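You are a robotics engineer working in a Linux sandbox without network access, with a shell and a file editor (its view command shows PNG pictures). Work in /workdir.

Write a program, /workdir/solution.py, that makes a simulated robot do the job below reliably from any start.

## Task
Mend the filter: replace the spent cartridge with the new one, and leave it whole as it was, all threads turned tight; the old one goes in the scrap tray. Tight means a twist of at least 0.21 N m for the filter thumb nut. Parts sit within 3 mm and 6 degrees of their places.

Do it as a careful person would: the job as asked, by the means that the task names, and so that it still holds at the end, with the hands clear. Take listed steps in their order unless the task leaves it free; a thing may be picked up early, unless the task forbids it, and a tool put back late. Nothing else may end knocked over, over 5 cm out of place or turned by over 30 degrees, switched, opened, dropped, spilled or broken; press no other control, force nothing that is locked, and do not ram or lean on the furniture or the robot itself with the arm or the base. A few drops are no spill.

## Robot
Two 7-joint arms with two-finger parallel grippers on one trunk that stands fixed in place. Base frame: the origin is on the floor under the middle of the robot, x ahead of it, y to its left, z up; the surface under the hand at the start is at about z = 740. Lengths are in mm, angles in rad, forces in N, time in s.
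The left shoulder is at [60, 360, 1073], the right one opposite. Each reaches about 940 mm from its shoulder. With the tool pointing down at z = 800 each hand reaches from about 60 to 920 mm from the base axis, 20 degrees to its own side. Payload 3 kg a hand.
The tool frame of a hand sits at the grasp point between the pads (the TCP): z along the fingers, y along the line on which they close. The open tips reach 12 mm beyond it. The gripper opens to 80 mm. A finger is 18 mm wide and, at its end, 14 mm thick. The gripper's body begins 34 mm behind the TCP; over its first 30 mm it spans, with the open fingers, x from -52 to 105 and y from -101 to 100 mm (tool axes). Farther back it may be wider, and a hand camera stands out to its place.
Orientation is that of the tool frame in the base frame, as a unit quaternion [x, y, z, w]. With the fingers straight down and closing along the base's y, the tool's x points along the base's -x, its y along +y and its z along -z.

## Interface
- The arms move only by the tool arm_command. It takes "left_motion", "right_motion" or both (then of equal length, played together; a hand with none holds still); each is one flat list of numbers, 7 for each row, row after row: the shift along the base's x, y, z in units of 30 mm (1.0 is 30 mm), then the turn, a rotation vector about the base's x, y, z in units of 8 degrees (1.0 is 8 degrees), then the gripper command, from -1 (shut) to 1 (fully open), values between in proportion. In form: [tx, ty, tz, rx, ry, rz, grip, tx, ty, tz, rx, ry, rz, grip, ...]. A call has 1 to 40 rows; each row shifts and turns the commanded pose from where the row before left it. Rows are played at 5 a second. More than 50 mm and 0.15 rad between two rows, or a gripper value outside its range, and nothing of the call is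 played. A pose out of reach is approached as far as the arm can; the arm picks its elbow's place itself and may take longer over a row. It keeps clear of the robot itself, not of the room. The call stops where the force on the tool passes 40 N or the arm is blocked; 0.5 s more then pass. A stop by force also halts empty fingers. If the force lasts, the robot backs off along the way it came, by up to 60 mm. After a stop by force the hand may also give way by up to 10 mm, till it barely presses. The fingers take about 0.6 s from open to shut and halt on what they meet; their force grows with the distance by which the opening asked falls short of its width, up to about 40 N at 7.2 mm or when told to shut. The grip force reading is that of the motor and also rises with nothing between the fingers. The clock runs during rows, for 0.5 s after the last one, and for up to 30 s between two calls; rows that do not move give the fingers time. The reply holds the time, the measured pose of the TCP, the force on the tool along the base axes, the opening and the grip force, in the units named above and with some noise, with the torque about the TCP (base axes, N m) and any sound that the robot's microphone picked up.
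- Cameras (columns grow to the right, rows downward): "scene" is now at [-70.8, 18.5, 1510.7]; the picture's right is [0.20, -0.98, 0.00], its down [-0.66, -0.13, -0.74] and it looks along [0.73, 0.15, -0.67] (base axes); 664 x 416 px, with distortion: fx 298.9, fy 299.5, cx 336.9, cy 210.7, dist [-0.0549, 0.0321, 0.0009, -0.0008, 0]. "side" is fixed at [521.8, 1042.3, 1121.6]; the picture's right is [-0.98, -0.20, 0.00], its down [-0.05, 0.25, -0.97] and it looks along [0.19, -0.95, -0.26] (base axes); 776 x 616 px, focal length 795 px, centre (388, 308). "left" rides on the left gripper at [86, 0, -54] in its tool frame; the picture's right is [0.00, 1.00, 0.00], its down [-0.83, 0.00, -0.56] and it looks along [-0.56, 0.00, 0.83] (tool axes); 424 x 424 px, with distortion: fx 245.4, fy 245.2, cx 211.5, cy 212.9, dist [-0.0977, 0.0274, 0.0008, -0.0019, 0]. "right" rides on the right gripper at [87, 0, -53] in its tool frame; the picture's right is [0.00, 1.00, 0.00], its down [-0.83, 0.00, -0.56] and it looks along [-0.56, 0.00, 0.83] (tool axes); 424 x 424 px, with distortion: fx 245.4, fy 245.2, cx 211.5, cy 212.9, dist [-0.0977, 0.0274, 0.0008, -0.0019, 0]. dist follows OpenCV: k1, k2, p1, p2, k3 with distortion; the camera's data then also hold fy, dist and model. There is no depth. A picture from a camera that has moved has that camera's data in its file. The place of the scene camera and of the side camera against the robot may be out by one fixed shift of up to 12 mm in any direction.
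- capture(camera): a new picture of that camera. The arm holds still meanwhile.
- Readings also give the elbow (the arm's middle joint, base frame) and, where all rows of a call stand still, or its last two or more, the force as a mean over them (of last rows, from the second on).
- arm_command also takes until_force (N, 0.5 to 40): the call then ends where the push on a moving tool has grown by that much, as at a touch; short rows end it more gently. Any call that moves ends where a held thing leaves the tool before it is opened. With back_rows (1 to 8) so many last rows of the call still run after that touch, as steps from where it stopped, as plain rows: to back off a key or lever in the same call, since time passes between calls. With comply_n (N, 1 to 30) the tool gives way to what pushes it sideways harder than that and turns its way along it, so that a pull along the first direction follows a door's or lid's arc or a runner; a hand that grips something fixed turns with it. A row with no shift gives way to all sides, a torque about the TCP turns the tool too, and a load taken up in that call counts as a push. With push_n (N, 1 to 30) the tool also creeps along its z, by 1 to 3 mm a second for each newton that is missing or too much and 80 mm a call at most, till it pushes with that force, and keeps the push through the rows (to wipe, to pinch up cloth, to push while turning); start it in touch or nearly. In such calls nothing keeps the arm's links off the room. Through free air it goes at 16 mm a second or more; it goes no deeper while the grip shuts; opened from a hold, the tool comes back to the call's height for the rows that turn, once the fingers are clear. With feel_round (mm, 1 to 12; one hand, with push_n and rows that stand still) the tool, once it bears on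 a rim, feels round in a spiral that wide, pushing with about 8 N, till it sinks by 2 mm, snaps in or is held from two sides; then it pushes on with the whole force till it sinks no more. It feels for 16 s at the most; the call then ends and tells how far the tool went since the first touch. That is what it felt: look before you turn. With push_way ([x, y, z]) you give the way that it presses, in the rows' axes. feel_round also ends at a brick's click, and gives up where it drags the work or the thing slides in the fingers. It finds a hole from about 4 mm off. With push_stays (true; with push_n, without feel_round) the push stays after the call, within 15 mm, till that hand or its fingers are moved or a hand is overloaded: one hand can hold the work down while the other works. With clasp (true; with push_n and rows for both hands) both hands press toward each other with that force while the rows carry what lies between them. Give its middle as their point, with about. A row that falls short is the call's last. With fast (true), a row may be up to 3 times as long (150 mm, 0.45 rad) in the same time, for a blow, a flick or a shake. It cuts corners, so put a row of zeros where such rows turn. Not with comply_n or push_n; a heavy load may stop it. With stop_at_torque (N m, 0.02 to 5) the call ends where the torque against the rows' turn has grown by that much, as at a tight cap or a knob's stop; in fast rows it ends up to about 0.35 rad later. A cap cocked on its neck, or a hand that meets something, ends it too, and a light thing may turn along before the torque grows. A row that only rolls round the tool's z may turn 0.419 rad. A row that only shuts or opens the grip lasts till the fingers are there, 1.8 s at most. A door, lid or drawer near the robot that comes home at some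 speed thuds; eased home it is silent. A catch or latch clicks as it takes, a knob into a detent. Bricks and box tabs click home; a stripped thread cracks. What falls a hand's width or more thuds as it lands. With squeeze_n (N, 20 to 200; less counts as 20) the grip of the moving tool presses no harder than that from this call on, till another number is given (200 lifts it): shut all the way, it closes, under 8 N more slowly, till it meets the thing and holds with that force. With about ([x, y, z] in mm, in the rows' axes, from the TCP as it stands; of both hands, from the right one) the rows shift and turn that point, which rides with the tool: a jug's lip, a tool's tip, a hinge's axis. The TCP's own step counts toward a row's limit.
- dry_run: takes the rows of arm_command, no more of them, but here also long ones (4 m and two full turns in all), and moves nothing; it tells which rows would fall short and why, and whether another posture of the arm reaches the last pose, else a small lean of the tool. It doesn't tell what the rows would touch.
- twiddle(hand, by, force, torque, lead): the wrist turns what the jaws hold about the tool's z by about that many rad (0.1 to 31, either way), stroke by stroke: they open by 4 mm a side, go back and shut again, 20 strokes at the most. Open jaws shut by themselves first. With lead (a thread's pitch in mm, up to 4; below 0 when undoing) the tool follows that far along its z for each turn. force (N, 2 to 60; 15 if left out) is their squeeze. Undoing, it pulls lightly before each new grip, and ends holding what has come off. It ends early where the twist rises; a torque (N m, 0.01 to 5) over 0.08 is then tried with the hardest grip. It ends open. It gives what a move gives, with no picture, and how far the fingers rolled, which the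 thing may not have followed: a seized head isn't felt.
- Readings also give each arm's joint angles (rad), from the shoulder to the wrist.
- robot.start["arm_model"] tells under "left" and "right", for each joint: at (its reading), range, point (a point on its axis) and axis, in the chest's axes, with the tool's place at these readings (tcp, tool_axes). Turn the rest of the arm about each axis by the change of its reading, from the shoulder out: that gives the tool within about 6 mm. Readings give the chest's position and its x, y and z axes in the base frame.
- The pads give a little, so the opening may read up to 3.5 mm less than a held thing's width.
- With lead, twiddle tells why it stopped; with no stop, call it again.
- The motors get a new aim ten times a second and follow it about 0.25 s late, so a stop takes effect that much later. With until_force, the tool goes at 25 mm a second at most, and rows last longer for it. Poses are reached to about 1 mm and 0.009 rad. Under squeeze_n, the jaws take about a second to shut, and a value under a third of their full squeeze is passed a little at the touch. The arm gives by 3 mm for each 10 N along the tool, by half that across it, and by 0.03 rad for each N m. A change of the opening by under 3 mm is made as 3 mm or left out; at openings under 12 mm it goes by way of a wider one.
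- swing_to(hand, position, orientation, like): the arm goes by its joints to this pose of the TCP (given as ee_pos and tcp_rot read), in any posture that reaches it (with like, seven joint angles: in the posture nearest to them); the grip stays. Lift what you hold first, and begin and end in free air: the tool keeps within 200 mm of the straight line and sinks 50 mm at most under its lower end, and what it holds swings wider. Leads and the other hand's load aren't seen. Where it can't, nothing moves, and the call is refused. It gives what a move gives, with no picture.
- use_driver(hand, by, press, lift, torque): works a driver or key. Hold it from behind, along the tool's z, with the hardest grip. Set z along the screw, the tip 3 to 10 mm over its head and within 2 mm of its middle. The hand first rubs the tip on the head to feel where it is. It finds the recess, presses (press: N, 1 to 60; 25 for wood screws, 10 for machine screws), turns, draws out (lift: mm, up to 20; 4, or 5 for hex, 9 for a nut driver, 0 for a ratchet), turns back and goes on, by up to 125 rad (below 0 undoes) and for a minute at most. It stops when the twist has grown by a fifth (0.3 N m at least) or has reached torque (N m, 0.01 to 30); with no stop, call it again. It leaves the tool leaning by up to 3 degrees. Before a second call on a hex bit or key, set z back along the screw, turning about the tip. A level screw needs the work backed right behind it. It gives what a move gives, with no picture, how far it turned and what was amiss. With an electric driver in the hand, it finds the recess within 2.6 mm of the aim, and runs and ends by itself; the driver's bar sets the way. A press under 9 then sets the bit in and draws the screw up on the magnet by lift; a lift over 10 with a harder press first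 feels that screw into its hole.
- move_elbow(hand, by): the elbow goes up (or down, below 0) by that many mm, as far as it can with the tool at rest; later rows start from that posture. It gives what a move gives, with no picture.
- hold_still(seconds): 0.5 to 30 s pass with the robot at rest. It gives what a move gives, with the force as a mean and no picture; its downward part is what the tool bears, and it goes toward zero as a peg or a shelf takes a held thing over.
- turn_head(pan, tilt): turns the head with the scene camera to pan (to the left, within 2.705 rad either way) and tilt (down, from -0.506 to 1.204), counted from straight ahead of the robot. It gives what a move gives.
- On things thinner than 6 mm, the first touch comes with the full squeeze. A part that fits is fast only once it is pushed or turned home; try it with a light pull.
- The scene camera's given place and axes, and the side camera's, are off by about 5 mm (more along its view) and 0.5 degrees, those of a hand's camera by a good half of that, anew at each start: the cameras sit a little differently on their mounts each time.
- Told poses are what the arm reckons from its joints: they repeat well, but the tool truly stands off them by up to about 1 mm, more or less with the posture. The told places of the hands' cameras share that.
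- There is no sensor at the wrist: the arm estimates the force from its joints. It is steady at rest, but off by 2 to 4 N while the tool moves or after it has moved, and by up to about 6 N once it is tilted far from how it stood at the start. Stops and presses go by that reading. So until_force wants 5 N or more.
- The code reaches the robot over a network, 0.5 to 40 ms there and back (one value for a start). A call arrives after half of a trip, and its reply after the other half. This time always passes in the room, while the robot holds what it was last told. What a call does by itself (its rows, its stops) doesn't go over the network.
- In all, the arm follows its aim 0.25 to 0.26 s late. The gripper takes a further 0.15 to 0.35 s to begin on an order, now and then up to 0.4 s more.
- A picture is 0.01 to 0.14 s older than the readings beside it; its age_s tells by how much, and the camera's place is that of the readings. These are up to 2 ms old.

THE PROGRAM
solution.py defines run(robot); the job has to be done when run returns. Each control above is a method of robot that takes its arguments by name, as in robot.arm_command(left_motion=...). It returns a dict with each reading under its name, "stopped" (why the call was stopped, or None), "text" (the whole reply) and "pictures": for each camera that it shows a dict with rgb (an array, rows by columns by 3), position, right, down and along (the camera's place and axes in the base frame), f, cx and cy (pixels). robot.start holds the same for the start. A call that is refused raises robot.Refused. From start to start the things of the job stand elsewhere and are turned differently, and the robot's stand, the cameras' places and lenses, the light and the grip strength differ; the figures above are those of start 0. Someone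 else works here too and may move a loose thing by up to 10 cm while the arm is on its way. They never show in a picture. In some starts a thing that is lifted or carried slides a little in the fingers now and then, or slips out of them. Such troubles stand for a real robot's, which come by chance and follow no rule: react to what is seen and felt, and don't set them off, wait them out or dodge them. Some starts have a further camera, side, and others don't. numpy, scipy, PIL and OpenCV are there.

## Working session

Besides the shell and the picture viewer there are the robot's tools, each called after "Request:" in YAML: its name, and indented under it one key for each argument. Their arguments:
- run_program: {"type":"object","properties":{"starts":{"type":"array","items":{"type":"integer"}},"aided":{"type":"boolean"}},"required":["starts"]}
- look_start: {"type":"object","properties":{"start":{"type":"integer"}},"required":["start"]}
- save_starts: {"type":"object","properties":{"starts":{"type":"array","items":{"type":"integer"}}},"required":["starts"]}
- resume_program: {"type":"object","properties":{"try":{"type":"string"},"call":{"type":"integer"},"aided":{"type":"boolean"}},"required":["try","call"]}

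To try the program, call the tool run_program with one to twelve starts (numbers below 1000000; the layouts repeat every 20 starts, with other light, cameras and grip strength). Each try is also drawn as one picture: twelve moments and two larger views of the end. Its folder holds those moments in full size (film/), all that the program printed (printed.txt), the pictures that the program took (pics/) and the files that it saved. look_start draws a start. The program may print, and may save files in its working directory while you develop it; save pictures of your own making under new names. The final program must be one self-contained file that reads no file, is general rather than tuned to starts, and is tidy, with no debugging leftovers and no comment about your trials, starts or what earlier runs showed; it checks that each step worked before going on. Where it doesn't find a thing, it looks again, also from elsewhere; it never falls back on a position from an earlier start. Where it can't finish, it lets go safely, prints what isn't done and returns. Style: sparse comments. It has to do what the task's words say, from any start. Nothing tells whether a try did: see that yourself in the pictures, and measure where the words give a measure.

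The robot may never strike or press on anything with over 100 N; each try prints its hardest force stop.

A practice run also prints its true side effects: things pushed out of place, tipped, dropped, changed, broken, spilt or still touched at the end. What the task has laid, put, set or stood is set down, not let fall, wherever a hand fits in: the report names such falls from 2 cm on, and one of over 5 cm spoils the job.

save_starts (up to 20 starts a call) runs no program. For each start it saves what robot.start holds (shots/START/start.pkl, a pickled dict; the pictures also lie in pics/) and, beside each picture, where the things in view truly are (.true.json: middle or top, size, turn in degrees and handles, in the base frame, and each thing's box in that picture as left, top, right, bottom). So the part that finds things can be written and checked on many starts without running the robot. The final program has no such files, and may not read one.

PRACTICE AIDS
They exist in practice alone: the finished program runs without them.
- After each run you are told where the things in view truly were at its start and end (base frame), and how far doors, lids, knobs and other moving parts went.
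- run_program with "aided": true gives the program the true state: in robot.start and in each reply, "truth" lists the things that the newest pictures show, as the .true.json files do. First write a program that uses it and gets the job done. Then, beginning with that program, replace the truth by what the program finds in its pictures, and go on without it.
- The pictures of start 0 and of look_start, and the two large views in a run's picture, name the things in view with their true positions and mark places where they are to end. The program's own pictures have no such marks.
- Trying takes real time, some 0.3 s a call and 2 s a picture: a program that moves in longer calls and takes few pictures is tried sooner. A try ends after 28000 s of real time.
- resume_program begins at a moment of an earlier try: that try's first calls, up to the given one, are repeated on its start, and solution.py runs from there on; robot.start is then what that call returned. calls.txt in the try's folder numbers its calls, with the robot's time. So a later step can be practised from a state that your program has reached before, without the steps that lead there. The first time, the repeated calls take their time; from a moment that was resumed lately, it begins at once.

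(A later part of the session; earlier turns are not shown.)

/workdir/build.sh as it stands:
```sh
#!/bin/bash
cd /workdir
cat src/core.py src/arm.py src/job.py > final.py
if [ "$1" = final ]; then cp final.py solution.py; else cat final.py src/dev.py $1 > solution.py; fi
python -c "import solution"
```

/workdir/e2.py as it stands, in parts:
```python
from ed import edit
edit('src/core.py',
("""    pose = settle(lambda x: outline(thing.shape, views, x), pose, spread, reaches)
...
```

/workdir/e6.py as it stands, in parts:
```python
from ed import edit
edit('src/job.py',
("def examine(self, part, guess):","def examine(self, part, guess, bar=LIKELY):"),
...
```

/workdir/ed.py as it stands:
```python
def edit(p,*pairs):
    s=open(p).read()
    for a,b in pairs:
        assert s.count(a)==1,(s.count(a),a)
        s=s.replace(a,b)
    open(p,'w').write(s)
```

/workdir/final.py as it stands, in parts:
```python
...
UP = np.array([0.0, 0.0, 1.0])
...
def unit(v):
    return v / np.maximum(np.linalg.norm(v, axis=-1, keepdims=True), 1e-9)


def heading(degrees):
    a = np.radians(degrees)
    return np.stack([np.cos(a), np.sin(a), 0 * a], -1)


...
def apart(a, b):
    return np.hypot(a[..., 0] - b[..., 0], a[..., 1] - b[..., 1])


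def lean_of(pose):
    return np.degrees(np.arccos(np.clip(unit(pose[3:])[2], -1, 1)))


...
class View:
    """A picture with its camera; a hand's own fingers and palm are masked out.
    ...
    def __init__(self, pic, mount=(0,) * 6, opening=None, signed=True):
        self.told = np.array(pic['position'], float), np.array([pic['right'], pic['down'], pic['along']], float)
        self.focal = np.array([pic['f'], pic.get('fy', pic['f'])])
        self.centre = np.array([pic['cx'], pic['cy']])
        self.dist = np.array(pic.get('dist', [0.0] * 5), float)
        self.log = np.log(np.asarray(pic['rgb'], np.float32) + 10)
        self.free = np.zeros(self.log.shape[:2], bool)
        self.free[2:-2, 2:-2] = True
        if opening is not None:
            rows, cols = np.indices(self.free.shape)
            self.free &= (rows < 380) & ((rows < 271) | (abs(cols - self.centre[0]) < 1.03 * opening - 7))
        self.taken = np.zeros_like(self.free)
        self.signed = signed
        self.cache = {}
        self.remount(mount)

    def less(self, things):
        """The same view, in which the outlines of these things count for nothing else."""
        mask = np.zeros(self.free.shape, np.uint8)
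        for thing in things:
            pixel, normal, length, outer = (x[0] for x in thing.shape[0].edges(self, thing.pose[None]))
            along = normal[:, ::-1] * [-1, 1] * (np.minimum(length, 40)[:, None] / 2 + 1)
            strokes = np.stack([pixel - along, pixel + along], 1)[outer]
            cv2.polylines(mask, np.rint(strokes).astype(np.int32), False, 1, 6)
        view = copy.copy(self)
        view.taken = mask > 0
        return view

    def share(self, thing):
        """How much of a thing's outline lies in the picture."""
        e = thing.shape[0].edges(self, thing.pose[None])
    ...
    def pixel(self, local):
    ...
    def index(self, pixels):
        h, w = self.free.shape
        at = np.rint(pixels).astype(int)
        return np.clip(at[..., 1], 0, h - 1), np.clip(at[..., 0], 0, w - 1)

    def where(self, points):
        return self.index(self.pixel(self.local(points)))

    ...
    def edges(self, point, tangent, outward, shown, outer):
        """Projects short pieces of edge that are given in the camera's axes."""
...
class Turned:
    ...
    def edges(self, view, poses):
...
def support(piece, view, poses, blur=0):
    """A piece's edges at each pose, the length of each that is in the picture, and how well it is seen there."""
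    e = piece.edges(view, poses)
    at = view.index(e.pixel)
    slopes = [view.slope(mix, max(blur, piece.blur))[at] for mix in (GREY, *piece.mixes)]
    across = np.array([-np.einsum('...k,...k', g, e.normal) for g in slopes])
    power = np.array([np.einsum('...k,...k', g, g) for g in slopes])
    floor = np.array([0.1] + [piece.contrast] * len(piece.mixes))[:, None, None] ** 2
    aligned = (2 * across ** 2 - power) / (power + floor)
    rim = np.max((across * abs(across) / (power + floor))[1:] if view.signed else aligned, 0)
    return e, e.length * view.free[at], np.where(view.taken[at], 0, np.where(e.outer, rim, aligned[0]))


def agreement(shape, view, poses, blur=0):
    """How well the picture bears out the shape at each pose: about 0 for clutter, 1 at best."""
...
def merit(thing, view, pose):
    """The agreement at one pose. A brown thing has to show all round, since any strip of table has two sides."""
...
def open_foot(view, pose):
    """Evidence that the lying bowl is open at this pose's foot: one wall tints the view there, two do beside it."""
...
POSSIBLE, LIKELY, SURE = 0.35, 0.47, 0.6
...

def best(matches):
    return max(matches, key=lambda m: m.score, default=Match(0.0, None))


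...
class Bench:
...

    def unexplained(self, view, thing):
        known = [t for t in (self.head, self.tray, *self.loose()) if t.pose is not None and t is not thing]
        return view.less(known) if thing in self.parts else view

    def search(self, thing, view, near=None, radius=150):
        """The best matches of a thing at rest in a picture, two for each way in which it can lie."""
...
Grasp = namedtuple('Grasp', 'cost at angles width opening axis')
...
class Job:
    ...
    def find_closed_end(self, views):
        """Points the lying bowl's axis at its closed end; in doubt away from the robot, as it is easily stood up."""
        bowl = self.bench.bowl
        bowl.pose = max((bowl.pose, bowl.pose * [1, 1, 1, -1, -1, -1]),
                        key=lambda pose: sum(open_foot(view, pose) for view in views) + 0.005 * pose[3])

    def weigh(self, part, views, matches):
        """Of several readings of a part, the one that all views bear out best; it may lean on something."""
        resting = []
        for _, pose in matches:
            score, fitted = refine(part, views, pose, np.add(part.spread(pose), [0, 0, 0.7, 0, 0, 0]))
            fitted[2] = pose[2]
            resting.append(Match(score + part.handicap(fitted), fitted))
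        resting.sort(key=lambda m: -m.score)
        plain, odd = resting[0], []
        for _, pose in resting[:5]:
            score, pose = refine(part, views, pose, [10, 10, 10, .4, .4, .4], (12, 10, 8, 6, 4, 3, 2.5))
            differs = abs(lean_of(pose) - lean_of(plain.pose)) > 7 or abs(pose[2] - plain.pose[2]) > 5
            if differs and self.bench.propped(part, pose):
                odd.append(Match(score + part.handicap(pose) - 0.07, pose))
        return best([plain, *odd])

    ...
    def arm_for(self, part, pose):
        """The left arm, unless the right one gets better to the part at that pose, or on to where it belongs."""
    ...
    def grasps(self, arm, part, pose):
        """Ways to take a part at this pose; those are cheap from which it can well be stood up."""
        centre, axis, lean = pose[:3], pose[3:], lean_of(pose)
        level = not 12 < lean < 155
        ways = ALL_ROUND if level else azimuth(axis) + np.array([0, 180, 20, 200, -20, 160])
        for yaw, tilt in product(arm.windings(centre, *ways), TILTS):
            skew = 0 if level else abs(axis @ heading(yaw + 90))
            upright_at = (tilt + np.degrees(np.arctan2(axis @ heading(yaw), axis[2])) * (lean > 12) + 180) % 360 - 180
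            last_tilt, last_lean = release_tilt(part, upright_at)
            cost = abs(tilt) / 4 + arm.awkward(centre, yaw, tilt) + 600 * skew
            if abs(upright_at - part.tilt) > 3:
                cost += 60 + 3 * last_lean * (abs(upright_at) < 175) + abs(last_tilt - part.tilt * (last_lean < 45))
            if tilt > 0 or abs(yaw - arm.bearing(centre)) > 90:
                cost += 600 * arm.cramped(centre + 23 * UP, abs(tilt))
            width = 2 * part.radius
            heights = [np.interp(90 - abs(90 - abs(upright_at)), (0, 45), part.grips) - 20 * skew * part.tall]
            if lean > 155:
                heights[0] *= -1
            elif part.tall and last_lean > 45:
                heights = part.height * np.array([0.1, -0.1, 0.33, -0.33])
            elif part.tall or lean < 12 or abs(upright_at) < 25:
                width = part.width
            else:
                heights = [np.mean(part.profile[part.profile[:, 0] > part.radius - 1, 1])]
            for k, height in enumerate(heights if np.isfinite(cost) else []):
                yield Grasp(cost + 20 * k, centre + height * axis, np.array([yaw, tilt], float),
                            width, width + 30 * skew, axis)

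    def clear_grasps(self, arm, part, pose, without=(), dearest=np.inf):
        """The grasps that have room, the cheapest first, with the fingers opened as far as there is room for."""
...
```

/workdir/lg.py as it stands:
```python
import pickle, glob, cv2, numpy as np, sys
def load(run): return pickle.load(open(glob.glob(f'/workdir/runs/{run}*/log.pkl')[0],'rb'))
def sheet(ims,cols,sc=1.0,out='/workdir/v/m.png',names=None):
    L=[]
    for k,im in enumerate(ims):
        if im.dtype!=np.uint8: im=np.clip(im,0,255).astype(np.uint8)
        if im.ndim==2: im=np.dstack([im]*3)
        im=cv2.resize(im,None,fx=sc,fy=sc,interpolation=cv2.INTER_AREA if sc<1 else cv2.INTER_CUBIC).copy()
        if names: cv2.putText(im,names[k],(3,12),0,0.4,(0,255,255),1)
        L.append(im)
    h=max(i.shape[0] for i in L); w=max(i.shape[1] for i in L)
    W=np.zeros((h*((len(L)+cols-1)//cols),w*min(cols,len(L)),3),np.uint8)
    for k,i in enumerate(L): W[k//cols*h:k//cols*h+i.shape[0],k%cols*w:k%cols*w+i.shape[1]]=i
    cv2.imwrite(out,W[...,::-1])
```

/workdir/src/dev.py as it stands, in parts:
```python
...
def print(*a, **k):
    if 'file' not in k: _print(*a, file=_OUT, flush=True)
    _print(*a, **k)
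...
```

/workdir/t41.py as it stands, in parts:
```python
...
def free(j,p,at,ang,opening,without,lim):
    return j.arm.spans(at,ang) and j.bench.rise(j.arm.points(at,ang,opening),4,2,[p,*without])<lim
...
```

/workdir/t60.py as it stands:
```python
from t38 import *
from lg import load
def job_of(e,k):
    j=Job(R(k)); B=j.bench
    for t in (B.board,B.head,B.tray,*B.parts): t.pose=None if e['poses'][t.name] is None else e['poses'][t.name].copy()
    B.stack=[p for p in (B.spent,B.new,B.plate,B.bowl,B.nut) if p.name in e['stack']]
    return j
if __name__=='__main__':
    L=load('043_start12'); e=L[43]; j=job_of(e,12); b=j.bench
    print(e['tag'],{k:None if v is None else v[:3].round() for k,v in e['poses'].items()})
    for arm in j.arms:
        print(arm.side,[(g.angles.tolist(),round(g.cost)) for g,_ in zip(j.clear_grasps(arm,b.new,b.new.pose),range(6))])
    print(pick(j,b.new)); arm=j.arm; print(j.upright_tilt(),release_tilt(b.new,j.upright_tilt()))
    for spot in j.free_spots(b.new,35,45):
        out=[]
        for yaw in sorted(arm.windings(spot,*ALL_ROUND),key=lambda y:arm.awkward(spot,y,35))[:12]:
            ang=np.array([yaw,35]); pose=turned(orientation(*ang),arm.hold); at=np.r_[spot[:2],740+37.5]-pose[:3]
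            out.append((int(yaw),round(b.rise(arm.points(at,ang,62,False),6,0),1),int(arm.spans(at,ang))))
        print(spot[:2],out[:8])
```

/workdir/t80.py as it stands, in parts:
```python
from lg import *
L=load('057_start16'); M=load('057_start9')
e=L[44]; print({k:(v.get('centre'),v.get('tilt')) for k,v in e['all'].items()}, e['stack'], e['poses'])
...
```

View /workdir/v/m.png

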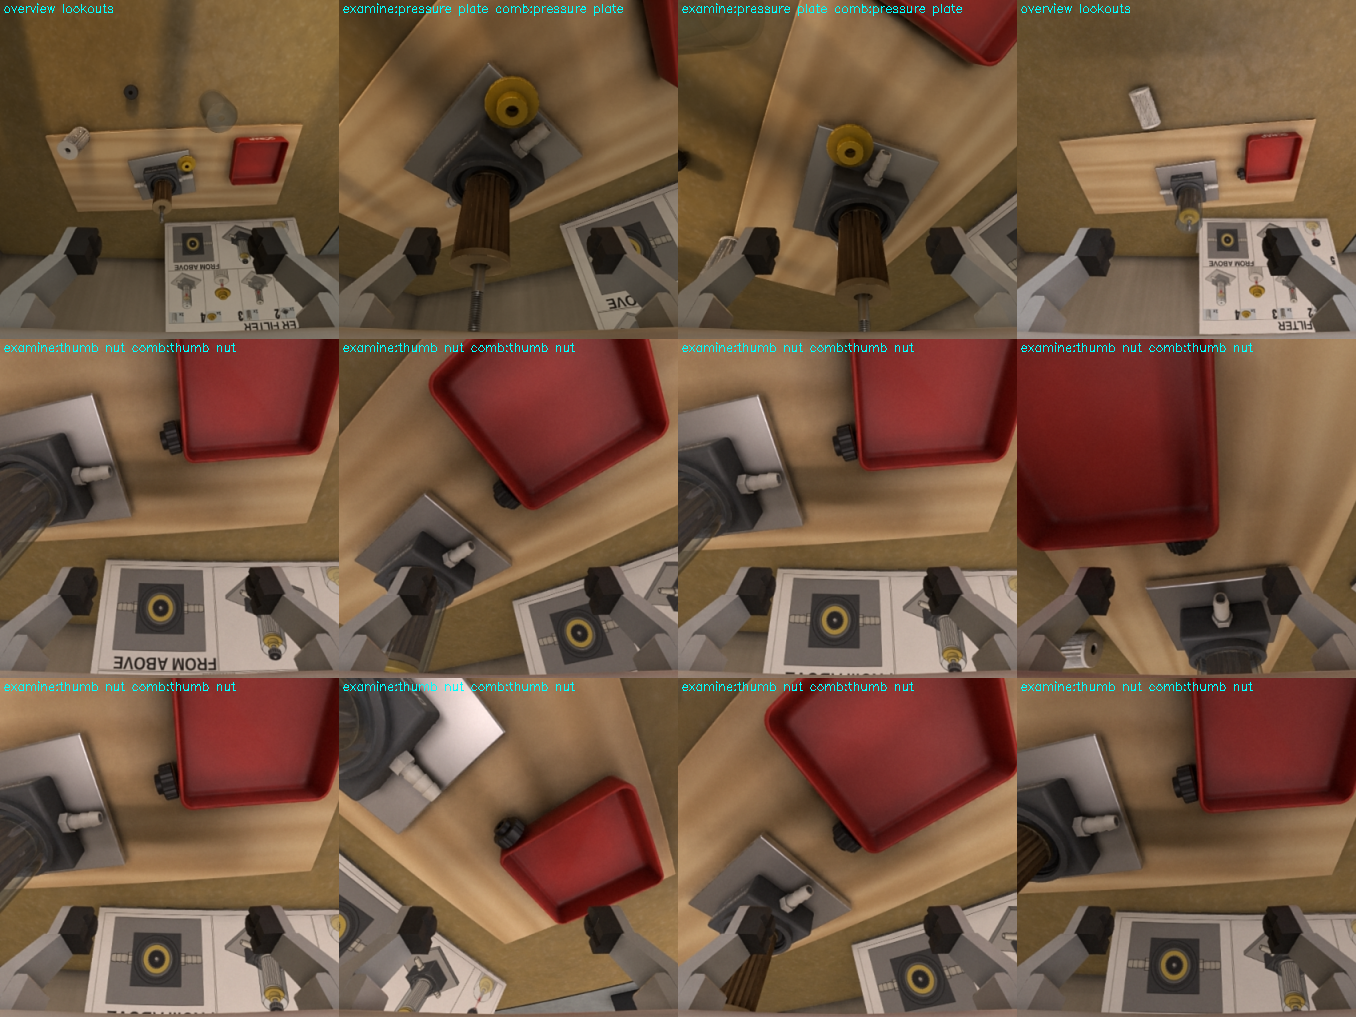

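```bash
cd /workdir && cat t38.py | head -30; ls -d runs/*/log.pkl | wc -l; nproc; grep -h -B0 "left the tool" runs/0[3-5]*/dev.txt | cut -c1-12,100-190 | head -60
```

```text
import sys; sys.path.insert(0,'/workdir')
from final import *
import final, pickle, json, glob
np.set_printoptions(precision=1,suppress=True,linewidth=200)
class R:
    Refused=Exception
    def __init__(s,k): s.start=pickle.load(open(f'shots/{k}/start.pkl','rb'))
final.Arm.reaches=lambda s,p: all(s.spans(*x) for x in p)
def setup(k):
    j=Job(R(k)); T={}
    for f in glob.glob(f'shots/{k}/pics/*.true.json'):
        d=json.load(open(f)); d=d if isinstance(d,list) else d.get('things',d)
        for t in d: T[t['name']]=t
    return j,T


def scene(k):
    j,T=setup(k); b=j.bench
    P=lambda n,z,dy=0: np.r_[T[n]['centre'][:2],z,heading(T[n]['yaw']+dy)]
    b.tray.pose=P('scrap tray',749); 
    if 'filter parts board' in T: b.board.pose=P('filter parts board',740)
    else:
        w=b.tray.pose[3:]*np.sign(b.tray.pose[4]); b.board.pose=np.r_[b.tray.pose[:2]-200*w[:2]+41*np.cross(w,UP)[:2],740,w]
    b.head.pose=P('filter head',749); b.put_head(b.head.pose); b.new.pose=np.r_[T['new cartridge']['centre'][:2],786.5,UP]
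    b.new.pose[2]=T['new cartridge']['centre'][2]
    if T['new cartridge']['tilt']==90: b.new.pose[3:]=heading(14)
    j.arm=min(j.arms,key=lambda a:apart(a.shoulder,b.head.pose)); j.arm=j.arm_for(b.new,b.new.pose); return j
def put(j,at,ang): j.arm.at,j.arm.angles,j.arm.turn=at,np.array(ang,float),orientation(*ang)
def pick(j,p,goal=None):
    j.arm=j.arm_for(p,p.pose); g=j.choose_grasp(p)
140
2
[   232]   snded pose is now the measured one [514.1, -99.2, 782.7] [0.2, 1.7, -1.1] []
--
[   421]   snded pose is now the measured one [651.2, 17.4, 848.4] [-1.1, -2.2, 0.8] []
--
[   286]   sded pose is now the measured one [604.7, -14.9, 962.3] [0.1, 0.3, -0.2] []
--
[   309]   sanded pose is now the measured one [554.8, 65.8, 883.7] [-1.2, 0.1, -0.9] []
--
[   680]   snded pose is now the measured one [524.3, -19.7, 796.0] [-1.9, 0.3, 0.2] []
--
[   437]   snded pose is now the measured one [523.2, 71.5, 971.2] [-2.2, 0.2, 0.5] ['heard: thud']
--
[   460]   snded pose is now the measured one [590.6, 53.3, 867.8] [-0.2, -2.1, 0.3] []
--
[   349]   sded pose is now the measured one [653.5, 4.6, 991.3] [-2.6, -1.7, -0.1] ['heard: thud']
--
[   355]   sded pose is now the measured one [620.7, 20.9, 991.2] [2.1, 0.3, -0.9] ['heard: thud']
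--
[   231]   snded pose is now the measured one [559.5, -69.7, 820.9] [-0.2, 2.0, 0.5] []
--
[   438]   sded pose is now the measured one [692.2, 213.9, 801.4] [-1.0, 1.2, 3.4] []
Setback: stomeasured one
--
[   512]   sded pose is now the measured one [697.2, 193.7, 802.1] [0.1, 0.2, -0.2] []
Setback: stomeasured one
--
[   552]   sded pose is now the measured one [700.1, 176.4, 801.6] [-1.1, 0.8, 1.3] []
Setback: stomeasured one
--
[   282]   snded pose is now the measured one [416.7, 125.0, 849.6] [2.1, -1.3, 3.0] []
--
[   358]   sded pose is now the measured one [643.0, -29.1, 934.4] [-0.4, 0.7, 2.8] []
--
[   644]   snded pose is now the measured one [434.2, -94.7, 842.3] [2.5, 1.5, 3.3] []
--
[   616]   sded pose is now the measured one [594.9, -109.4, 793.7] [-1.0, 1.0, 0.1] []
--
[   386]   snded pose is now the measured one [555.3, 19.6, 929.6] [1.2, -0.6, 0.7] ['heard: thud']
--
[   236]   snded pose is now the measured one [573.7, 51.6, 782.9] [0.2, 0.2, 0.2] []
--
[   345]   sded pose is now the measured one [526.7, -65.4, 819.3] [2.1, -1.2, -0.6] []
--
[   237]   snded pose is now the measured one [538.8, -30.4, 859.9] [-0.1, -0.8, 0.4] ['heard: thud']
--
[   522]   snded pose is now the measured one [408.1, -115.6, 848.0] [0.4, 1.1, 2.3] []
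--
[   555]   sded pose is now the measured one [383.5, -181.3, 828.9] [-0.5, 1.1, 4.3] []
--
[   766]   sded pose is now the measured one [403.0, -123.5, 846.3] [1.2, 0.5, 4.0] []
--
[   453]   sded pose is now the measured one [653.4, 3.8, 900.9] [2.5, -4.5, -5.4] []
--
[   599]   snded pose is now the measured one [502.7, -174.0, 795.5] [3.3, -0.1, 5.4] []
```

```bash
cd /workdir && cat > t81.py <<'E'
import pickle, glob, numpy as np
NM={'thumb nut':'filter thumb nut','bowl':'filter bowl'}
out=[]
for f in sorted(glob.glob('runs/0[3-5]*/log.pkl')):
    try: L=pickle.load(open(f,'rb'))
    except Exception as e: continue
    for k in range(len(L)-1):
        a,b=L[k],L[k+1]
        if not (a['tag'].startswith('examine:') and b['tag'].startswith('examine:')) or 'poses' not in b: continue
        name=a['tag'].split('examine:')[1]
        name=next(n for n in ('thumb nut','bowl','pressure plate','spent cartridge','new cartridge') if name.startswith(n))
        if b['poses'][name] is None or not b.get('truth'): continue
        pa=a['poses'][name]
        if pa is not None and np.allclose(pa,b['poses'][name]): continue
        t=b['all'].get(NM.get(name,name))
        if not t: continue
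        g=b['poses'][name]; d=np.hypot(*(g[:2]-t['centre'][:2]))
        tilt=t['tilt']
        odd=min(abs(tilt-x) for x in (0,90,180))>6
        out.append((f.split('/')[1],k,name,a,b,t,d,odd))
print(len(out))
import collections
print(collections.Counter((o[2],o[6]<45,o[7]) for o in out))
rng=np.random.default_rng(0)
keep=[o for o in out if o[7] or o[6]>=45 or (o[5]['tilt']==90 and rng.random()<0.4) or rng.random()<0.06]
print(len(keep)); pickle.dump(keep,open('pairs.pkl','wb'))
for o in keep:
    if o[7] and o[6]<45: print(o[:3],o[5]['centre'],o[5]['tilt'],round(o[6]))
E
python t81.py
```

```text
663
Counter({('bowl', np.True_, False): 192, ('spent cartridge', np.True_, False): 110, ('new cartridge', np.True_, False): 95, ('thumb nut', np.True_, False): 89, ('pressure plate', np.True_, False): 63, ('thumb nut', np.False_, False): 25, ('new cartridge', np.False_, False): 23, ('spent cartridge', np.False_, False): 15, ('bowl', np.True_, True): 15, ('bowl', np.False_, False): 13, ('bowl', np.False_, True): 12, ('thumb nut', np.True_, True): 4, ('spent cartridge', np.True_, True): 2, ('pressure plate', np.False_, False): 2, ('pressure plate', np.True_, True): 2, ('new cartridge', np.True_, True): 1})
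187
('037_start2', 40, 'new cartridge') [463.0, -70.0, 770.0] 74 3
('037_start2', 82, 'thumb nut') [433.0, -80.0, 750.0] 15 1
('037_start7', 24, 'spent cartridge') [509.0, 75.0, 767.0] 101 1
('037_start7', 29, 'spent cartridge') [509.0, 75.0, 767.0] 101 1
('043_start1', 90, 'thumb nut') [515.0, 58.0, 750.0] 14 1
('043_start9', 62, 'pressure plate') [602.0, -108.0, 763.0] 16 1
('043_start9', 67, 'pressure plate') [602.0, -108.0, 763.0] 16 2
('044_start12', 96, 'thumb nut') [504.0, -5.0, 750.0] 13 1
('049_start158', 19, 'bowl') [474.0, 81.0, 774.0] 97 1
('057_start16', 12, 'thumb nut') [560.0, -132.0, 752.0] 47 0
('057_start18', 86, 'bowl') [565.0, 20.0, 797.0] 124 2
('057_start18', 88, 'bowl') [565.0, 20.0, 797.0] 124 3
('057_start18', 90, 'bowl') [565.0, 20.0, 797.0] 124 3
('057_start18', 96, 'bowl') [565.0, 20.0, 797.0] 124 3
('057_start18', 98, 'bowl') [565.0, 20.0, 797.0] 124 3
('057_start18', 100, 'bowl') [565.0, 20.0, 797.0] 124 3
('057_start18', 113, 'bowl') [565.0, 20.0, 797.0] 124 3
('057_start18', 115, 'bowl') [565.0, 20.0, 797.0] 124 2
('057_start18', 135, 'bowl') [565.0, 20.0, 797.0] 124 3
('057_start18', 137, 'bowl') [565.0, 20.0, 797.0] 124 5
('057_start18', 139, 'bowl') [565.0, 20.0, 797.0] 124 2
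('057_start18', 145, 'bowl') [565.0, 20.0, 797.0] 124 3
('057_start18', 147, 'bowl') [565.0, 20.0, 797.0] 124 4
('057_start18', 149, 'bowl') [565.0, 20.0, 797.0] 124 3
```

```bash
cd /workdir && cp -r src src_v3 && cat > e7.py <<'E'
from ed import edit
edit('src/job.py',
("""        plain, odd = resting[0], []
        for _, pose in resting[:5]:
            score, pose""",
"""        plain, odd = resting[0], []
        guesses = [m.pose for m in resting[:5]]
        if part.tall and plain.score < SURE:
            guesses += leaning(part, views, matches[0].pose)
        for pose in guesses:
            score, pose"""))
edit('src/core.py',
("""def best(matches):
""",
'''def leaning(part, views, pose):
    """Three guesses at a part that is propped up somewhere on the first view's line of sight to this pose."""
    shifts = np.array(list(product((-8, 0, 8), (-8, 0, 8), range(-8, 41, 8))))
    centres = pose[:3] + shifts @ [*views[0].axes[:2], unit(views[0].eye - pose[:3])]
    axes = [heading(way) * np.sin(lean) + UP * np.cos(lean)
            for way in range(0, 360, 12) for lean in np.radians(range(20, 90 if part.two_ended else 170, 14))]
    poses = np.array([np.r_[centre, axis] for centre, axis in product(centres, axes)])
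    scores = sum(agreement(part.shape, view, poses, 4.5) for view in views)
    return list(poses[np.argsort(-scores)[:3]])


def best(matches):
'''))
E
python e7.py && cat src/core.py src/arm.py src/job.py > final.py && cat > t82.py <<'E'
from t60 import *
import final as F, time, sys
P=pickle.load(open('pairs.pkl','rb')); lean0=F.leaning
for n,(run,k,name,a,b,t,d,odd) in enumerate(P):
    if n%2!=int(sys.argv[1]) or name in ('thumb nut','pressure plate'): continue
    j=job_of(b,0); B=j.bench; part=next(p for p in B.parts if p.name==name)
    views=[View(e['pic'],np.zeros(6) if e['mount'] is None else e['mount'],e['w']) for e in (a,b)]
    guess=part.pose; matches=B.search(part,views[0],guess)
    vs=[B.unexplained(v,part) for v in views]
    matches=[m for m in matches if apart(m.pose,guess)<30]+B.search(part,vs[1],guess,30)
    if not matches: continue
    F.leaning=lambda *a: []; s0,p0=j.weigh(part,vs,matches)
    if s0>0.62: continue
    t0=time.time(); F.leaning=lean0; s1,p1=j.weigh(part,vs,matches)
    print(run,k,name,'true',t['tilt'],'d',round(d),'| old %.2f %3.0f %3.0f'%(s0,lean_of(p0),np.linalg.norm(p0[:3]-t['centre'])),'| new %.2f %3.0f %3.0f'%(s1,lean_of(p1),np.linalg.norm(p1[:3]-t['centre'])),'CHANGED' if s1!=s0 else '', '%.1fs'%(time.time()-t0),flush=True)
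E
export OMP_NUM_THREADS=1 OPENBLAS_NUM_THREADS=1; (python t82.py 0 > o0.txt 2>&1 &  python t82.py 1 > o1.txt 2>&1; wait); cat o0.txt o1.txt | sort | awk '/CHANGED/ || /Error/' ; cat o0.txt o1.txt | wc -l
```

```text
037_start0 104 new cartridge true 90 d 449 | old 0.31  85 830 | new 0.32  95 830 CHANGED 1.1s
037_start0 115 new cartridge true 90 d 449 | old 0.33  90 835 | new 0.33  95 830 CHANGED 1.1s
037_start0 126 new cartridge true 90 d 449 | old 0.35  85 830 | new 0.35  95 830 CHANGED 1.1s
037_start0 51 new cartridge true 90 d 449 | old 0.32  84 830 | new 0.32  96 830 CHANGED 1.1s
037_start0 77 new cartridge true 90 d 449 | old 0.35  85 830 | new 0.35  95 829 CHANGED 1.1s
037_start2 40 new cartridge true 74 d 3 | old 0.61 106   2 | new 0.61  74   2 CHANGED 1.1s
038_start18 129 spent cartridge true 90 d 356 | old 0.47  90 356 | new 0.48  77 357 CHANGED 1.3s
038_start18 68 spent cartridge true 90 d 356 | old 0.35  85 357 | new 0.35  85 357 CHANGED 1.1s
038_start18 73 spent cartridge true 90 d 356 | old 0.36  85 357 | new 0.36  85 357 CHANGED 1.1s
038_start18 78 spent cartridge true 90 d 356 | old 0.34  85 357 | new 0.34  85 357 CHANGED 1.1s
057_start18 100 bowl true 124 d 3 | old 0.31  90  19 | new 0.38  53   3 CHANGED 3.9s
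057_start18 113 bowl true 124 d 3 | old 0.29  90  19 | new 0.32  57   4 CHANGED 3.6s
057_start18 115 bowl true 124 d 2 | old 0.31  90  19 | new 0.37  53   3 CHANGED 3.7s
057_start18 137 bowl true 124 d 5 | old 0.28  90  20 | new 0.32  51   4 CHANGED 3.7s
057_start18 139 bowl true 124 d 2 | old 0.30  90  19 | new 0.36  52   3 CHANGED 3.9s
057_start18 147 bowl true 124 d 4 | old 0.27  90  21 | new 0.31  57   4 CHANGED 3.6s
057_start18 88 bowl true 124 d 3 | old 0.28  90  19 | new 0.31  58   4 CHANGED 3.8s
057_start18 90 bowl true 124 d 3 | old 0.32  90  19 | new 0.38  53   4 CHANGED 3.6s
88
```

```bash
cd /workdir && cat > t83.py <<'E'
from t60 import *
import final as F, time, sys, cv2
P=pickle.load(open('pairs.pkl','rb')); lean0=F.leaning; sup0=F.support
def sup(piece,view,poses,blur=0):
    e,shown,match=sup0(piece,view,poses,blur)
    if hasattr(view,'blind'): shown=shown*np.where(view.blind[view.index(e.pixel)],np.clip(match,0,1),1)
    return e,shown,match
F.support=sup
for n,(run,k,name,a,b,t,d,odd) in enumerate(P):
    if n%2!=int(sys.argv[1]) or name!='bowl': continue
    j=job_of(b,0); B=j.bench; part=B.bowl
    if apart(part.pose,B.head.pose)>170: continue
    views=[View(e['pic'],np.zeros(6) if e['mount'] is None else e['mount'],e['w']) for e in (a,b)]
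    guess=part.pose; matches=B.search(part,views[0],guess)
    vs=[B.unexplained(v,part) for v in views]
    matches=[m for m in matches if apart(m.pose,guess)<30]+B.search(part,vs[1],guess,30)
    if not matches: continue
    s0,p0=j.weigh(part,vs,matches)
    for v in vs:
        m=np.zeros(v.free.shape,np.uint8); px=np.concatenate([s.edges(v,B.head.pose[None]).pixel[0] for s in B.head.shape])
        cv2.fillConvexPoly(m,cv2.convexHull(np.rint(px).astype(np.int32)),1); v.blind=m>0
    s1,p1=j.weigh(part,vs,matches)
    print(run,k,name,'true',t['tilt'],'d',round(d),'| old %.2f %3.0f %3.0f'%(s0,lean_of(p0),np.linalg.norm(p0[:3]-t['centre'])),'| new %.2f %3.0f %3.0f'%(s1,lean_of(p1),np.linalg.norm(p1[:3]-t['centre'])),np.round([merit(part,v,p1) for v in vs],2).tolist(),'foot',np.round([sum(open_foot(v,q) for v in vs) for q in (p1,p1*[1,1,1,-1,-1,-1])],2).tolist(),flush=True)
E
export OMP_NUM_THREADS=1 OPENBLAS_NUM_THREADS=1; (python t83.py 0 > o0.txt 2>&1 &  python t83.py 1 > o1.txt 2>&1; wait); cat o0.txt o1.txt | sort
```

```text
057_start18 100 bowl true 124 d 3 | old 0.38  53   3 | new 0.51  53   3 [0.51, 0.65] foot [-0.04, 0.0]
057_start18 113 bowl true 124 d 3 | old 0.32  57   4 | new 0.41  57   4 [0.45, 0.5] foot [-0.07, 0.0]
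057_start18 115 bowl true 124 d 2 | old 0.37  53   3 | new 0.50  53   3 [0.51, 0.63] foot [-0.03, 0.0]
057_start18 135 bowl true 124 d 3 | old 0.31  90  19 | new 0.38  90  19 [0.54, 0.22] foot [0.04, -0.11]
057_start18 137 bowl true 124 d 5 | old 0.32  51   4 | new 0.41  51   4 [0.44, 0.53] foot [-0.09, 0.0]
057_start18 139 bowl true 124 d 2 | old 0.36  52   3 | new 0.49  52   2 [0.53, 0.6] foot [-0.04, 0.0]
057_start18 145 bowl true 124 d 3 | old 0.37  90  19 | new 0.43  90  19 [0.56, 0.29] foot [0.03, -0.1]
057_start18 147 bowl true 124 d 4 | old 0.31  57   4 | new 0.40  57   4 [0.44, 0.51] foot [-0.07, 0.0]
057_start18 149 bowl true 124 d 3 | old 0.31  90  19 | new 0.36  90  19 [0.48, 0.23] foot [-0.11, 0.0]
057_start18 86 bowl true 124 d 2 | old 0.32  90  19 | new 0.39  90  19 [0.54, 0.24] foot [0.04, -0.11]
057_start18 88 bowl true 124 d 3 | old 0.31  58   4 | new 0.39  58   4 [0.45, 0.48] foot [-0.07, 0.0]
057_start18 90 bowl true 124 d 3 | old 0.38  53   4 | new 0.52  53   3 [0.51, 0.66] foot [-0.04, 0.0]
057_start18 96 bowl true 124 d 3 | old 0.34  90  19 | new 0.42  90  19 [0.57, 0.27] foot [0.04, -0.1]
057_start18 98 bowl true 124 d 3 | old 0.30  90  20 | new 0.38  57   4 [0.44, 0.47] foot [-0.08, 0.0]
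```

```bash
cd /workdir && cat > t84.py <<'E'
import pickle, glob, numpy as np
from t60 import *
import final as F, time, sys, cv2
P=pickle.load(open('pairs.pkl','rb')); sup0=F.support
extra=[]
L=load('057_start9')
for k in range(len(L)-1):
    a,b=L[k],L[k+1]
    if a['tag'].startswith('examine:thumb') and b['tag'].startswith('examine:thumb') and b['poses']['thumb nut'] is not None and (a['poses']['thumb nut'] is None or not np.allclose(a['poses']['thumb nut'],b['poses']['thumb nut'])):
        t=b['all']['filter thumb nut']; extra.append(('057_start9',k,'thumb nut',a,b,t,apart(b['poses']['thumb nut'],np.array(t['centre'])),False))
P=[p for p in P if p[0]!='057_start9']+extra
def sup(piece,view,poses,blur=0):
    e,shown,match=sup0(piece,view,poses,blur)
    if hasattr(view,'blind'): shown=shown*np.where(view.blind[view.index(e.pixel)],np.clip(match,0,1),1)
    return e,shown,match
F.support=sup
for n,(run,k,name,a,b,t,d,odd) in enumerate(P):
    if n%2!=int(sys.argv[1]) or name!='thumb nut': continue
    j=job_of(b,0); B=j.bench; part=B.nut
    if apart(part.pose,B.tray.pose)>130: continue
    views=[View(e['pic'],np.zeros(6) if e['mount'] is None else e['mount'],e['w']) for e in (a,b)]
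    guess=part.pose; res=[]
    for blind in (0,1):
        if blind:
          for v in views:
            m=np.zeros(v.free.shape,np.uint8); px=np.concatenate([s.edges(v,B.tray.pose[None]).pixel[0] for s in B.tray.shape])
            cv2.fillConvexPoly(m,cv2.convexHull(np.rint(px).astype(np.int32)),1); v.blind=cv2.dilate(m,np.ones((7,7)))>0
        matches=B.search(part,views[0],guess)
        vs=[B.unexplained(v,part) for v in views]
        matches=[m for m in matches if apart(m.pose,guess)<30]+B.search(part,vs[1],guess,30)
        if not matches: res.append('none'); continue
        s1,p1=j.weigh(part,vs,matches)
        res.append('%.2f %3.0f %3.0f %s'%(s1,lean_of(p1),np.linalg.norm(p1[:3]-t['centre']),np.round([merit(part,v,p1) for v in vs],2).tolist()))
    print(run,k,'true',t['tilt'],'d',round(d),'|',' | '.join(res),flush=True)
E
export OMP_NUM_THREADS=1 OPENBLAS_NUM_THREADS=1; (python t84.py 0 > o0.txt 2>&1 &  python t84.py 1 > o1.txt 2>&1; wait); cat o0.txt o1.txt | sort
```

```text
057_start9 12 true 90 d 4 | 0.39  90   1 [0.43, 0.35] | 0.54  90   1 [0.56, 0.51]
057_start9 14 true 90 d 4 | 0.33  45   5 [0.36, 0.26] | 0.43  45   5 [0.47, 0.34]
057_start9 16 true 90 d 5 | 0.39  90   1 [0.53, 0.24] | 0.52  90   1 [0.69, 0.33]
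057_start9 26 true 90 d 4 | 0.34 180   8 [0.36, 0.18] | 0.47  45   5 [0.47, 0.46]
057_start9 28 true 90 d 4 | 0.42 102   2 [0.45, 0.5] | 0.53  45   8 [0.49, 0.57]
057_start9 30 true 90 d 5 | 0.27  45   5 [0.33, 0.17] | 0.41  87   2 [0.62, 0.33]
057_start9 34 true 90 d 5 | 0.41 100   5 [0.47, 0.45] | 0.51 100   5 [0.56, 0.58]
057_start9 36 true 90 d 5 | 0.30 101   1 [0.4, 0.32] | 0.41 101   1 [0.52, 0.41]
057_start9 41 true 90 d 4 | 0.36  90   4 [0.45, 0.29] | 0.47  90   4 [0.52, 0.43]
057_start9 56 true 90 d 4 | 0.36 180   8 [0.37, 0.2] | 0.44   0   9 [0.49, 0.39]
057_start9 58 true 90 d 5 | 0.41 165   5 [0.38, 0.44] | 0.54  45   5 [0.44, 0.63]
057_start9 65 true 90 d 3 | 0.38  90   1 [0.42, 0.34] | 0.52  90   1 [0.56, 0.48]
057_start9 67 true 90 d 3 | 0.30  90   3 [0.44, 0.11] | 0.34 180   9 [0.46, 0.06]
057_start9 69 true 90 d 4 | 0.27 167   6 [0.31, 0.22] | 0.49  90   1 [0.66, 0.32]
057_start9 78 true 90 d 2 | 0.26  45   5 [0.35, 0.13] | 0.31  90   1 [0.29, 0.26]
057_start9 80 true 90 d 2 | 0.32 167   5 [0.33, 0.3] | 0.42 167   5 [0.43, 0.4]
057_start9 82 true 90 d 4 | 0.32  90   1 [0.36, 0.28] | 0.45  90   1 [0.51, 0.38]
057_start9 94 true 90 d 5 | 0.34  90   3 [0.34, 0.33] | 0.43   0   8 [0.48, 0.35]
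057_start9 96 true 90 d 4 | 0.22 180   8 [0.34, -0.06] | 0.32 180   8 [0.44, 0.04]
057_start9 98 true 90 d 3 | 0.35  90   1 [0.48, 0.21] | 0.46  90   1 [0.63, 0.3]
```

```bash
cd /workdir && cat > e8.py <<'E'
from ed import edit
edit('src/core.py',
("""        self.taken = np.zeros_like(self.free)
""","""        self.taken = self.faint = np.zeros_like(self.free)
"""),
('''    def less(self, things):
        """The same view, in which the outlines of these things count for nothing else."""
        mask = np.zeros(self.free.shape, np.uint8)
''','''    def less(self, things, backdrop=None):
        """The same view, in which these things' outlines count for nothing else and none is missed on the backdrop."""
        mask, area = np.zeros((2, *self.free.shape), np.uint8)
'''),
("""            cv2.polylines(mask, np.rint(strokes).astype(np.int32), False, 1, 6)
        view = copy.copy(self)
        view.taken = mask > 0
""","""            cv2.polylines(mask, np.rint(strokes).astype(np.int32), False, 1, 6)
        if backdrop:
            pixels = np.concatenate([piece.edges(self, backdrop.pose[None]).pixel[0] for piece in backdrop.shape])
            cv2.fillConvexPoly(area, cv2.convexHull(np.rint(pixels).astype(np.int32)), 1)
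        view = copy.copy(self)
        view.taken, view.faint = mask > 0, cv2.dilate(area, np.ones((7, 7))) > 0
"""),
("""    return e, e.length * view.free[at], np.where(view.taken[at], 0, np.where(e.outer, rim, aligned[0]))
""","""    match = np.where(view.taken[at], 0, np.where(e.outer, rim, aligned[0]))
    return e, e.length * view.free[at] * np.where(view.faint[at], np.maximum(match, 0), 1), match
"""),
("""    def unexplained(self, view, thing):
""",'''    def unexplained(self, view, thing):
        """The view in which to seek a thing. The bowl hardly shows against the filter, nor the nut against the tray."""
'''),
("""        return view.less(known) if thing in self.parts else view
""","""        backdrop = {self.bowl: self.head, self.nut: self.tray}.get(thing)
        return view.less(known, backdrop) if thing in self.parts else view
"""))
edit('src/job.py',
("""            for k, height in enumerate(heights if np.isfinite(cost) else []):
                yield Grasp(cost + 20 * k, centre + height * axis, np.array([yaw, tilt], float),
                            width, width + 30 * skew, axis)
""","""            offsets = [0] if part.tall else [0, -5, 5, -8.5, 8.5]
            for (k, height), offset in product(enumerate(heights), offsets) if np.isfinite(cost) else ():
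                yield Grasp(cost + 20 * k + 150 * abs(offset), centre + height * axis + offset * heading(yaw),
                            np.array([yaw, tilt], float), width, width + 30 * skew, axis)
"""))
E
python e8.py && ./build.sh && awk 'length>120' final.py && cat > t85.py <<'E'
from t60 import *
import time
for run,k,name,pose in (('057_start16',44,'pressure plate',None),('057_start9',13,'thumb nut',None),('057_start18',91,'bowl',None)):
    L=load(run); a,b=L[k-1],L[k]; j=job_of(b,int(run.split('start')[1])); B=j.bench; part=next(p for p in B.parts if p.name==name)
    views=[View(e['pic'],np.zeros(6) if e['mount'] is None else e['mount'],e['w']) for e in (a,b)]
    guess=part.pose; matches=B.search(part,views[0],guess)
    vs=[B.unexplained(v,part) for v in views]
    matches=[m for m in matches if apart(m.pose,guess)<30]+B.search(part,vs[1],guess,30)
    s,part.pose=j.weigh(part,vs,matches)
    if part is B.bowl: j.find_closed_end(vs)
    print(name,round(s,2),part.pose,lean_of(part.pose),j.arm_for(part,part.pose).side)
    for arm in j.arms:
      for without in ((),B.stack):
        t0=time.time()
        print('  ',arm.side,len(without),[(g.angles.tolist(),(g.at-part.pose[:3]).round().tolist(),round(g.cost)) for g,_ in zip(j.clear_grasps(arm,part,part.pose,without),range(3))],round(time.time()-t0,1))
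E
python t85.py
```

```text
pressure plate 0.9 [648.6 -30.7 765.    0.    0.    1. ] 0.0 left
   left 0 [] 10.4
   left 1 [([-210.0, 0.0], [-7.0, 4.0, 12.0], 1310)] 10.3
   right 0 [] 10.6
   right 1 [([150.0, 0.0], [-7.0, 4.0, 12.0], 1300)] 10.8
thumb nut 0.54 [639.1  93.2 763.3  -0.2   1.    0. ] 90.0 left
   left 0 [([-76.5907679346056, 0.0], [1.0, -6.0, 0.0], 1518)] 2.4
   left 3 [([-76.5907679346056, 0.0], [1.0, -6.0, 0.0], 1518)] 2.4
   right 0 [] 2.2
   right 3 [([103.40923206539442, 0.0], [1.0, -6.0, 2.0], 1578)] 1.8
bowl 0.52 [567.   21.8 799.2  -0.8   0.1  -0.6] 127.31576595512418 left
   left 0 [([-3.8479498126461067, 35.0], [-8.0, 1.0, -6.0], 343), ([-3.8479498126461067, 20.0], [-8.0, 1.0, -6.0], 353), ([-3.8479498126461067, 10.0], [-8.0, 1.0, -6.0], 360)] 0.1
   left 2 [([-3.8479498126461067, 35.0], [-8.0, 1.0, -6.0], 343), ([-3.8479498126461067, 20.0], [-8.0, 1.0, -6.0], 353), ([-3.8479498126461067, 10.0], [-8.0, 1.0, -6.0], 360)] 0.1
   right 0 [([-3.8479498126461067, 35.0], [-8.0, 1.0, -6.0], 345), ([-3.8479498126461067, 20.0], [-8.0, 1.0, -6.0], 355), ([-3.8479498126461067, 10.0], [-8.0, 1.0, -6.0], 361)] 0.1
   right 2 [([-3.8479498126461067, 35.0], [-8.0, 1.0, -6.0], 345), ([-3.8479498126461067, 20.0], [-8.0, 1.0, -6.0], 355), ([-3.8479498126461067, 10.0], [-8.0, 1.0, -6.0], 361)] 0.1
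```

```bash
cd /workdir && grep -n "INJECTED" runs/057_start16/dev.txt runs/057_start9/dev.txt runs/057_start18/dev.txt; awk '$2>=330 && $2<=375' runs/057_start16/calls.txt | head -40;  awk '$2>=246 && $2<=262' runs/057_start9/calls.txt;  awk '$2>=760 && $2<=772' runs/057_start18/calls.txt
```

```text
runs/057_start16/dev.txt:7:[   249] INJECTED drop of thumb nut [552.8, -134.5, 789.0]
runs/057_start16/dev.txt:25:[   359] INJECTED drop of pressure plate [640.3, -10.5, 882.7]
runs/057_start9/dev.txt:7:[   248] INJECTED drop of thumb nut [631.4, 20.7, 892.1]
runs/057_start18/dev.txt:8:[   235] INJECTED drop of thumb nut [553.8, -72.1, 810.3]
runs/057_start18/dev.txt:26:[   338] INJECTED drop of pressure plate [587.3, -34.8, 879.0]
runs/057_start18/dev.txt:52:[   535] INJECTED drop of new cartridge [579.4, -143.4, 860.7]
runs/057_start18/dev.txt:84:[   762] INJECTED drop of bowl [645.0, 5.6, 1009.4]
96 333.3 s arm_command
97 338.3 s arm_command
98 339.0 s arm_command
99 340.7 s arm_command
100 341.8 s arm_command
101 343.2 s arm_command
102 343.9 s arm_command
103 346.4 s arm_command
104 346.5 s capture
105 350.4 s arm_command
106 350.4 s capture
107 352.6 s arm_command
108 352.6 s capture
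109 352.8 s dry_run
110 354.0 s arm_command
111 354.0 s capture
112 356.3 s arm_command
113 357.6 s arm_command
114 357.8 s dry_run
115 359.2 s arm_command
116 362.1 s arm_command
117 363.4 s arm_command
118 365.5 s arm_command
119 367.9 s arm_command
120 367.9 s capture
121 373.5 s arm_command
122 373.5 s capture
52 246.8 s arm_command
53 247.0 s dry_run
54 247.9 s arm_command
55 250.3 s arm_command
56 251.4 s arm_command
57 253.3 s arm_command
58 255.9 s arm_command
59 255.9 s capture
372 761.1 s arm_command
373 761.1 s dry_run
374 762.1 s arm_command
375 768.0 s arm_command
376 769.1 s arm_command
377 769.8 s arm_command
378 772.0 s arm_command
379 772.0 s capture
```

Request:
resume_program:
  try: "057_start9"
  call: 57
  aided: true

```text
start 9: the program ran to its end; ended at 1049 s after 420 calls; force stops 0; side effects: none; picture: runs/059_start9/film.png
truly, at the start (base frame, mm): filter head middle [676.0, -33.0, 828.0], turned -81.0 degrees; new cartridge middle [475.0, -125.0, 760.0], turned 104.0 degrees; pressure plate middle [676.0, -33.0, 874.0], turned -81.0 degrees; filter bowl middle [676.0, -33.0, 840.0], turned -81.0 degrees; filter thumb nut middle [676.0, -33.0, 896.0], turned -81.0 degrees; spent cartridge middle [676.0, -33.0, 828.0], turned -81.0 degrees; scrap top [591.0, 160.0, 753.0], turned -85.0 degrees; scrap tray middle [591.0, 160.0, 764.0], turned -85.0 degrees; filter parts board middle [649.0, -35.0, 744.0], turned -85.0 degrees
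truly, at the end (base frame, mm): filter head middle [678.0, -35.0, 828.0], turned -83.0 degrees; new cartridge middle [678.0, -35.0, 828.0], turned 148.0 degrees; pressure plate middle [678.0, -35.0, 874.0], turned -79.0 degrees; filter bowl middle [677.0, -35.0, 840.0], turned 134.0 degrees; filter thumb nut middle [678.0, -35.0, 896.0], turned 31.0 degrees; spent cartridge middle [578.0, 160.0, 790.0], turned -75.0 degrees; scrap top [593.0, 159.0, 753.0], turned -84.0 degrees
Setback: the thumb nut has moved
Setback: the thumb nut slipped out
The filter has its new cartridge and is tight; the spent one is in the scrap tray.
cpu 68 pics 99
```

Request:
resume_program:
  try: "057_start16"
  call: 118
  aided: true

```text
start 16: the program ran to its end; ended at 1037 s after 314 calls; force stops 0; side effects: none; picture: runs/060_start16/film.png
truly, at the start (base frame, mm): filter head middle [690.0, -85.0, 828.0], turned -78.0 degrees; new cartridge middle [577.0, -273.0, 786.0], turned -99.0 degrees; pressure plate middle [690.0, -85.0, 874.0], turned -78.0 degrees; filter bowl middle [690.0, -85.0, 840.0], turned -78.0 degrees; filter thumb nut middle [690.0, -85.0, 896.0], turned -78.0 degrees; spent cartridge middle [690.0, -85.0, 828.0], turned -78.0 degrees; scrap top [639.0, 140.0, 753.0], turned -87.0 degrees; scrap tray middle [639.0, 140.0, 764.0], turned -87.0 degrees
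truly, at the end (base frame, mm): filter head middle [691.0, -86.0, 828.0], turned -78.0 degrees; new cartridge middle [691.0, -87.0, 828.0], turned -99.0 degrees; pressure plate middle [691.0, -87.0, 874.0], turned -48.0 degrees; filter bowl middle [691.0, -87.0, 840.0], turned -78.0 degrees; filter thumb nut middle [691.0, -86.0, 896.0], turned 155.0 degrees; spent cartridge middle [630.0, 141.0, 790.0], turned -63.0 degrees; scrap top [639.0, 139.0, 753.0], turned -87.0 degrees
Setback: the pressure plate has moved
The filter has its new cartridge and is tight; the spent one is in the scrap tray.
cpu 81 pics 94
```

Request:
resume_program:
  try: "057_start18"
  call: 377
  aided: true

```text
start 18: the program ran to its end; ended at 1492 s after 333 calls; force stops 0; side effects: none; picture: runs/061_start18/film.png
truly, at the start (base frame, mm): filter head middle [653.0, 4.0, 828.0], turned -88.0 degrees; new cartridge middle [599.0, -251.0, 786.0], turned 34.0 degrees; pressure plate middle [653.0, 4.0, 874.0], turned -88.0 degrees; filter bowl middle [653.0, 4.0, 840.0], turned -88.0 degrees; filter thumb nut middle [653.0, 4.0, 896.0], turned -88.0 degrees; spent cartridge middle [653.0, 4.0, 828.0], turned -88.0 degrees; scrap top [581.0, 176.0, 753.0], turned -84.0 degrees; filter parts board middle [642.0, -18.0, 744.0], turned -84.0 degrees; scrap tray middle [581.0, 176.0, 764.0], turned -84.0 degrees
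truly, at the end (base frame, mm): filter head middle [653.0, 4.0, 828.0], turned -89.0 degrees; new cartridge middle [654.0, 4.0, 828.0], turned 142.0 degrees; pressure plate middle [654.0, 4.0, 874.0], turned 69.0 degrees; filter bowl middle [654.0, 4.0, 840.0], turned 82.0 degrees; filter thumb nut middle [653.0, 4.0, 896.0], turned -45.0 degrees; spent cartridge middle [578.0, 176.0, 790.0], turned -88.0 degrees; scrap top [581.0, 176.0, 753.0], turned -84.0 degrees
The filter has its new cartridge and is tight; the spent one is in the scrap tray.
cpu 72 pics 95
```

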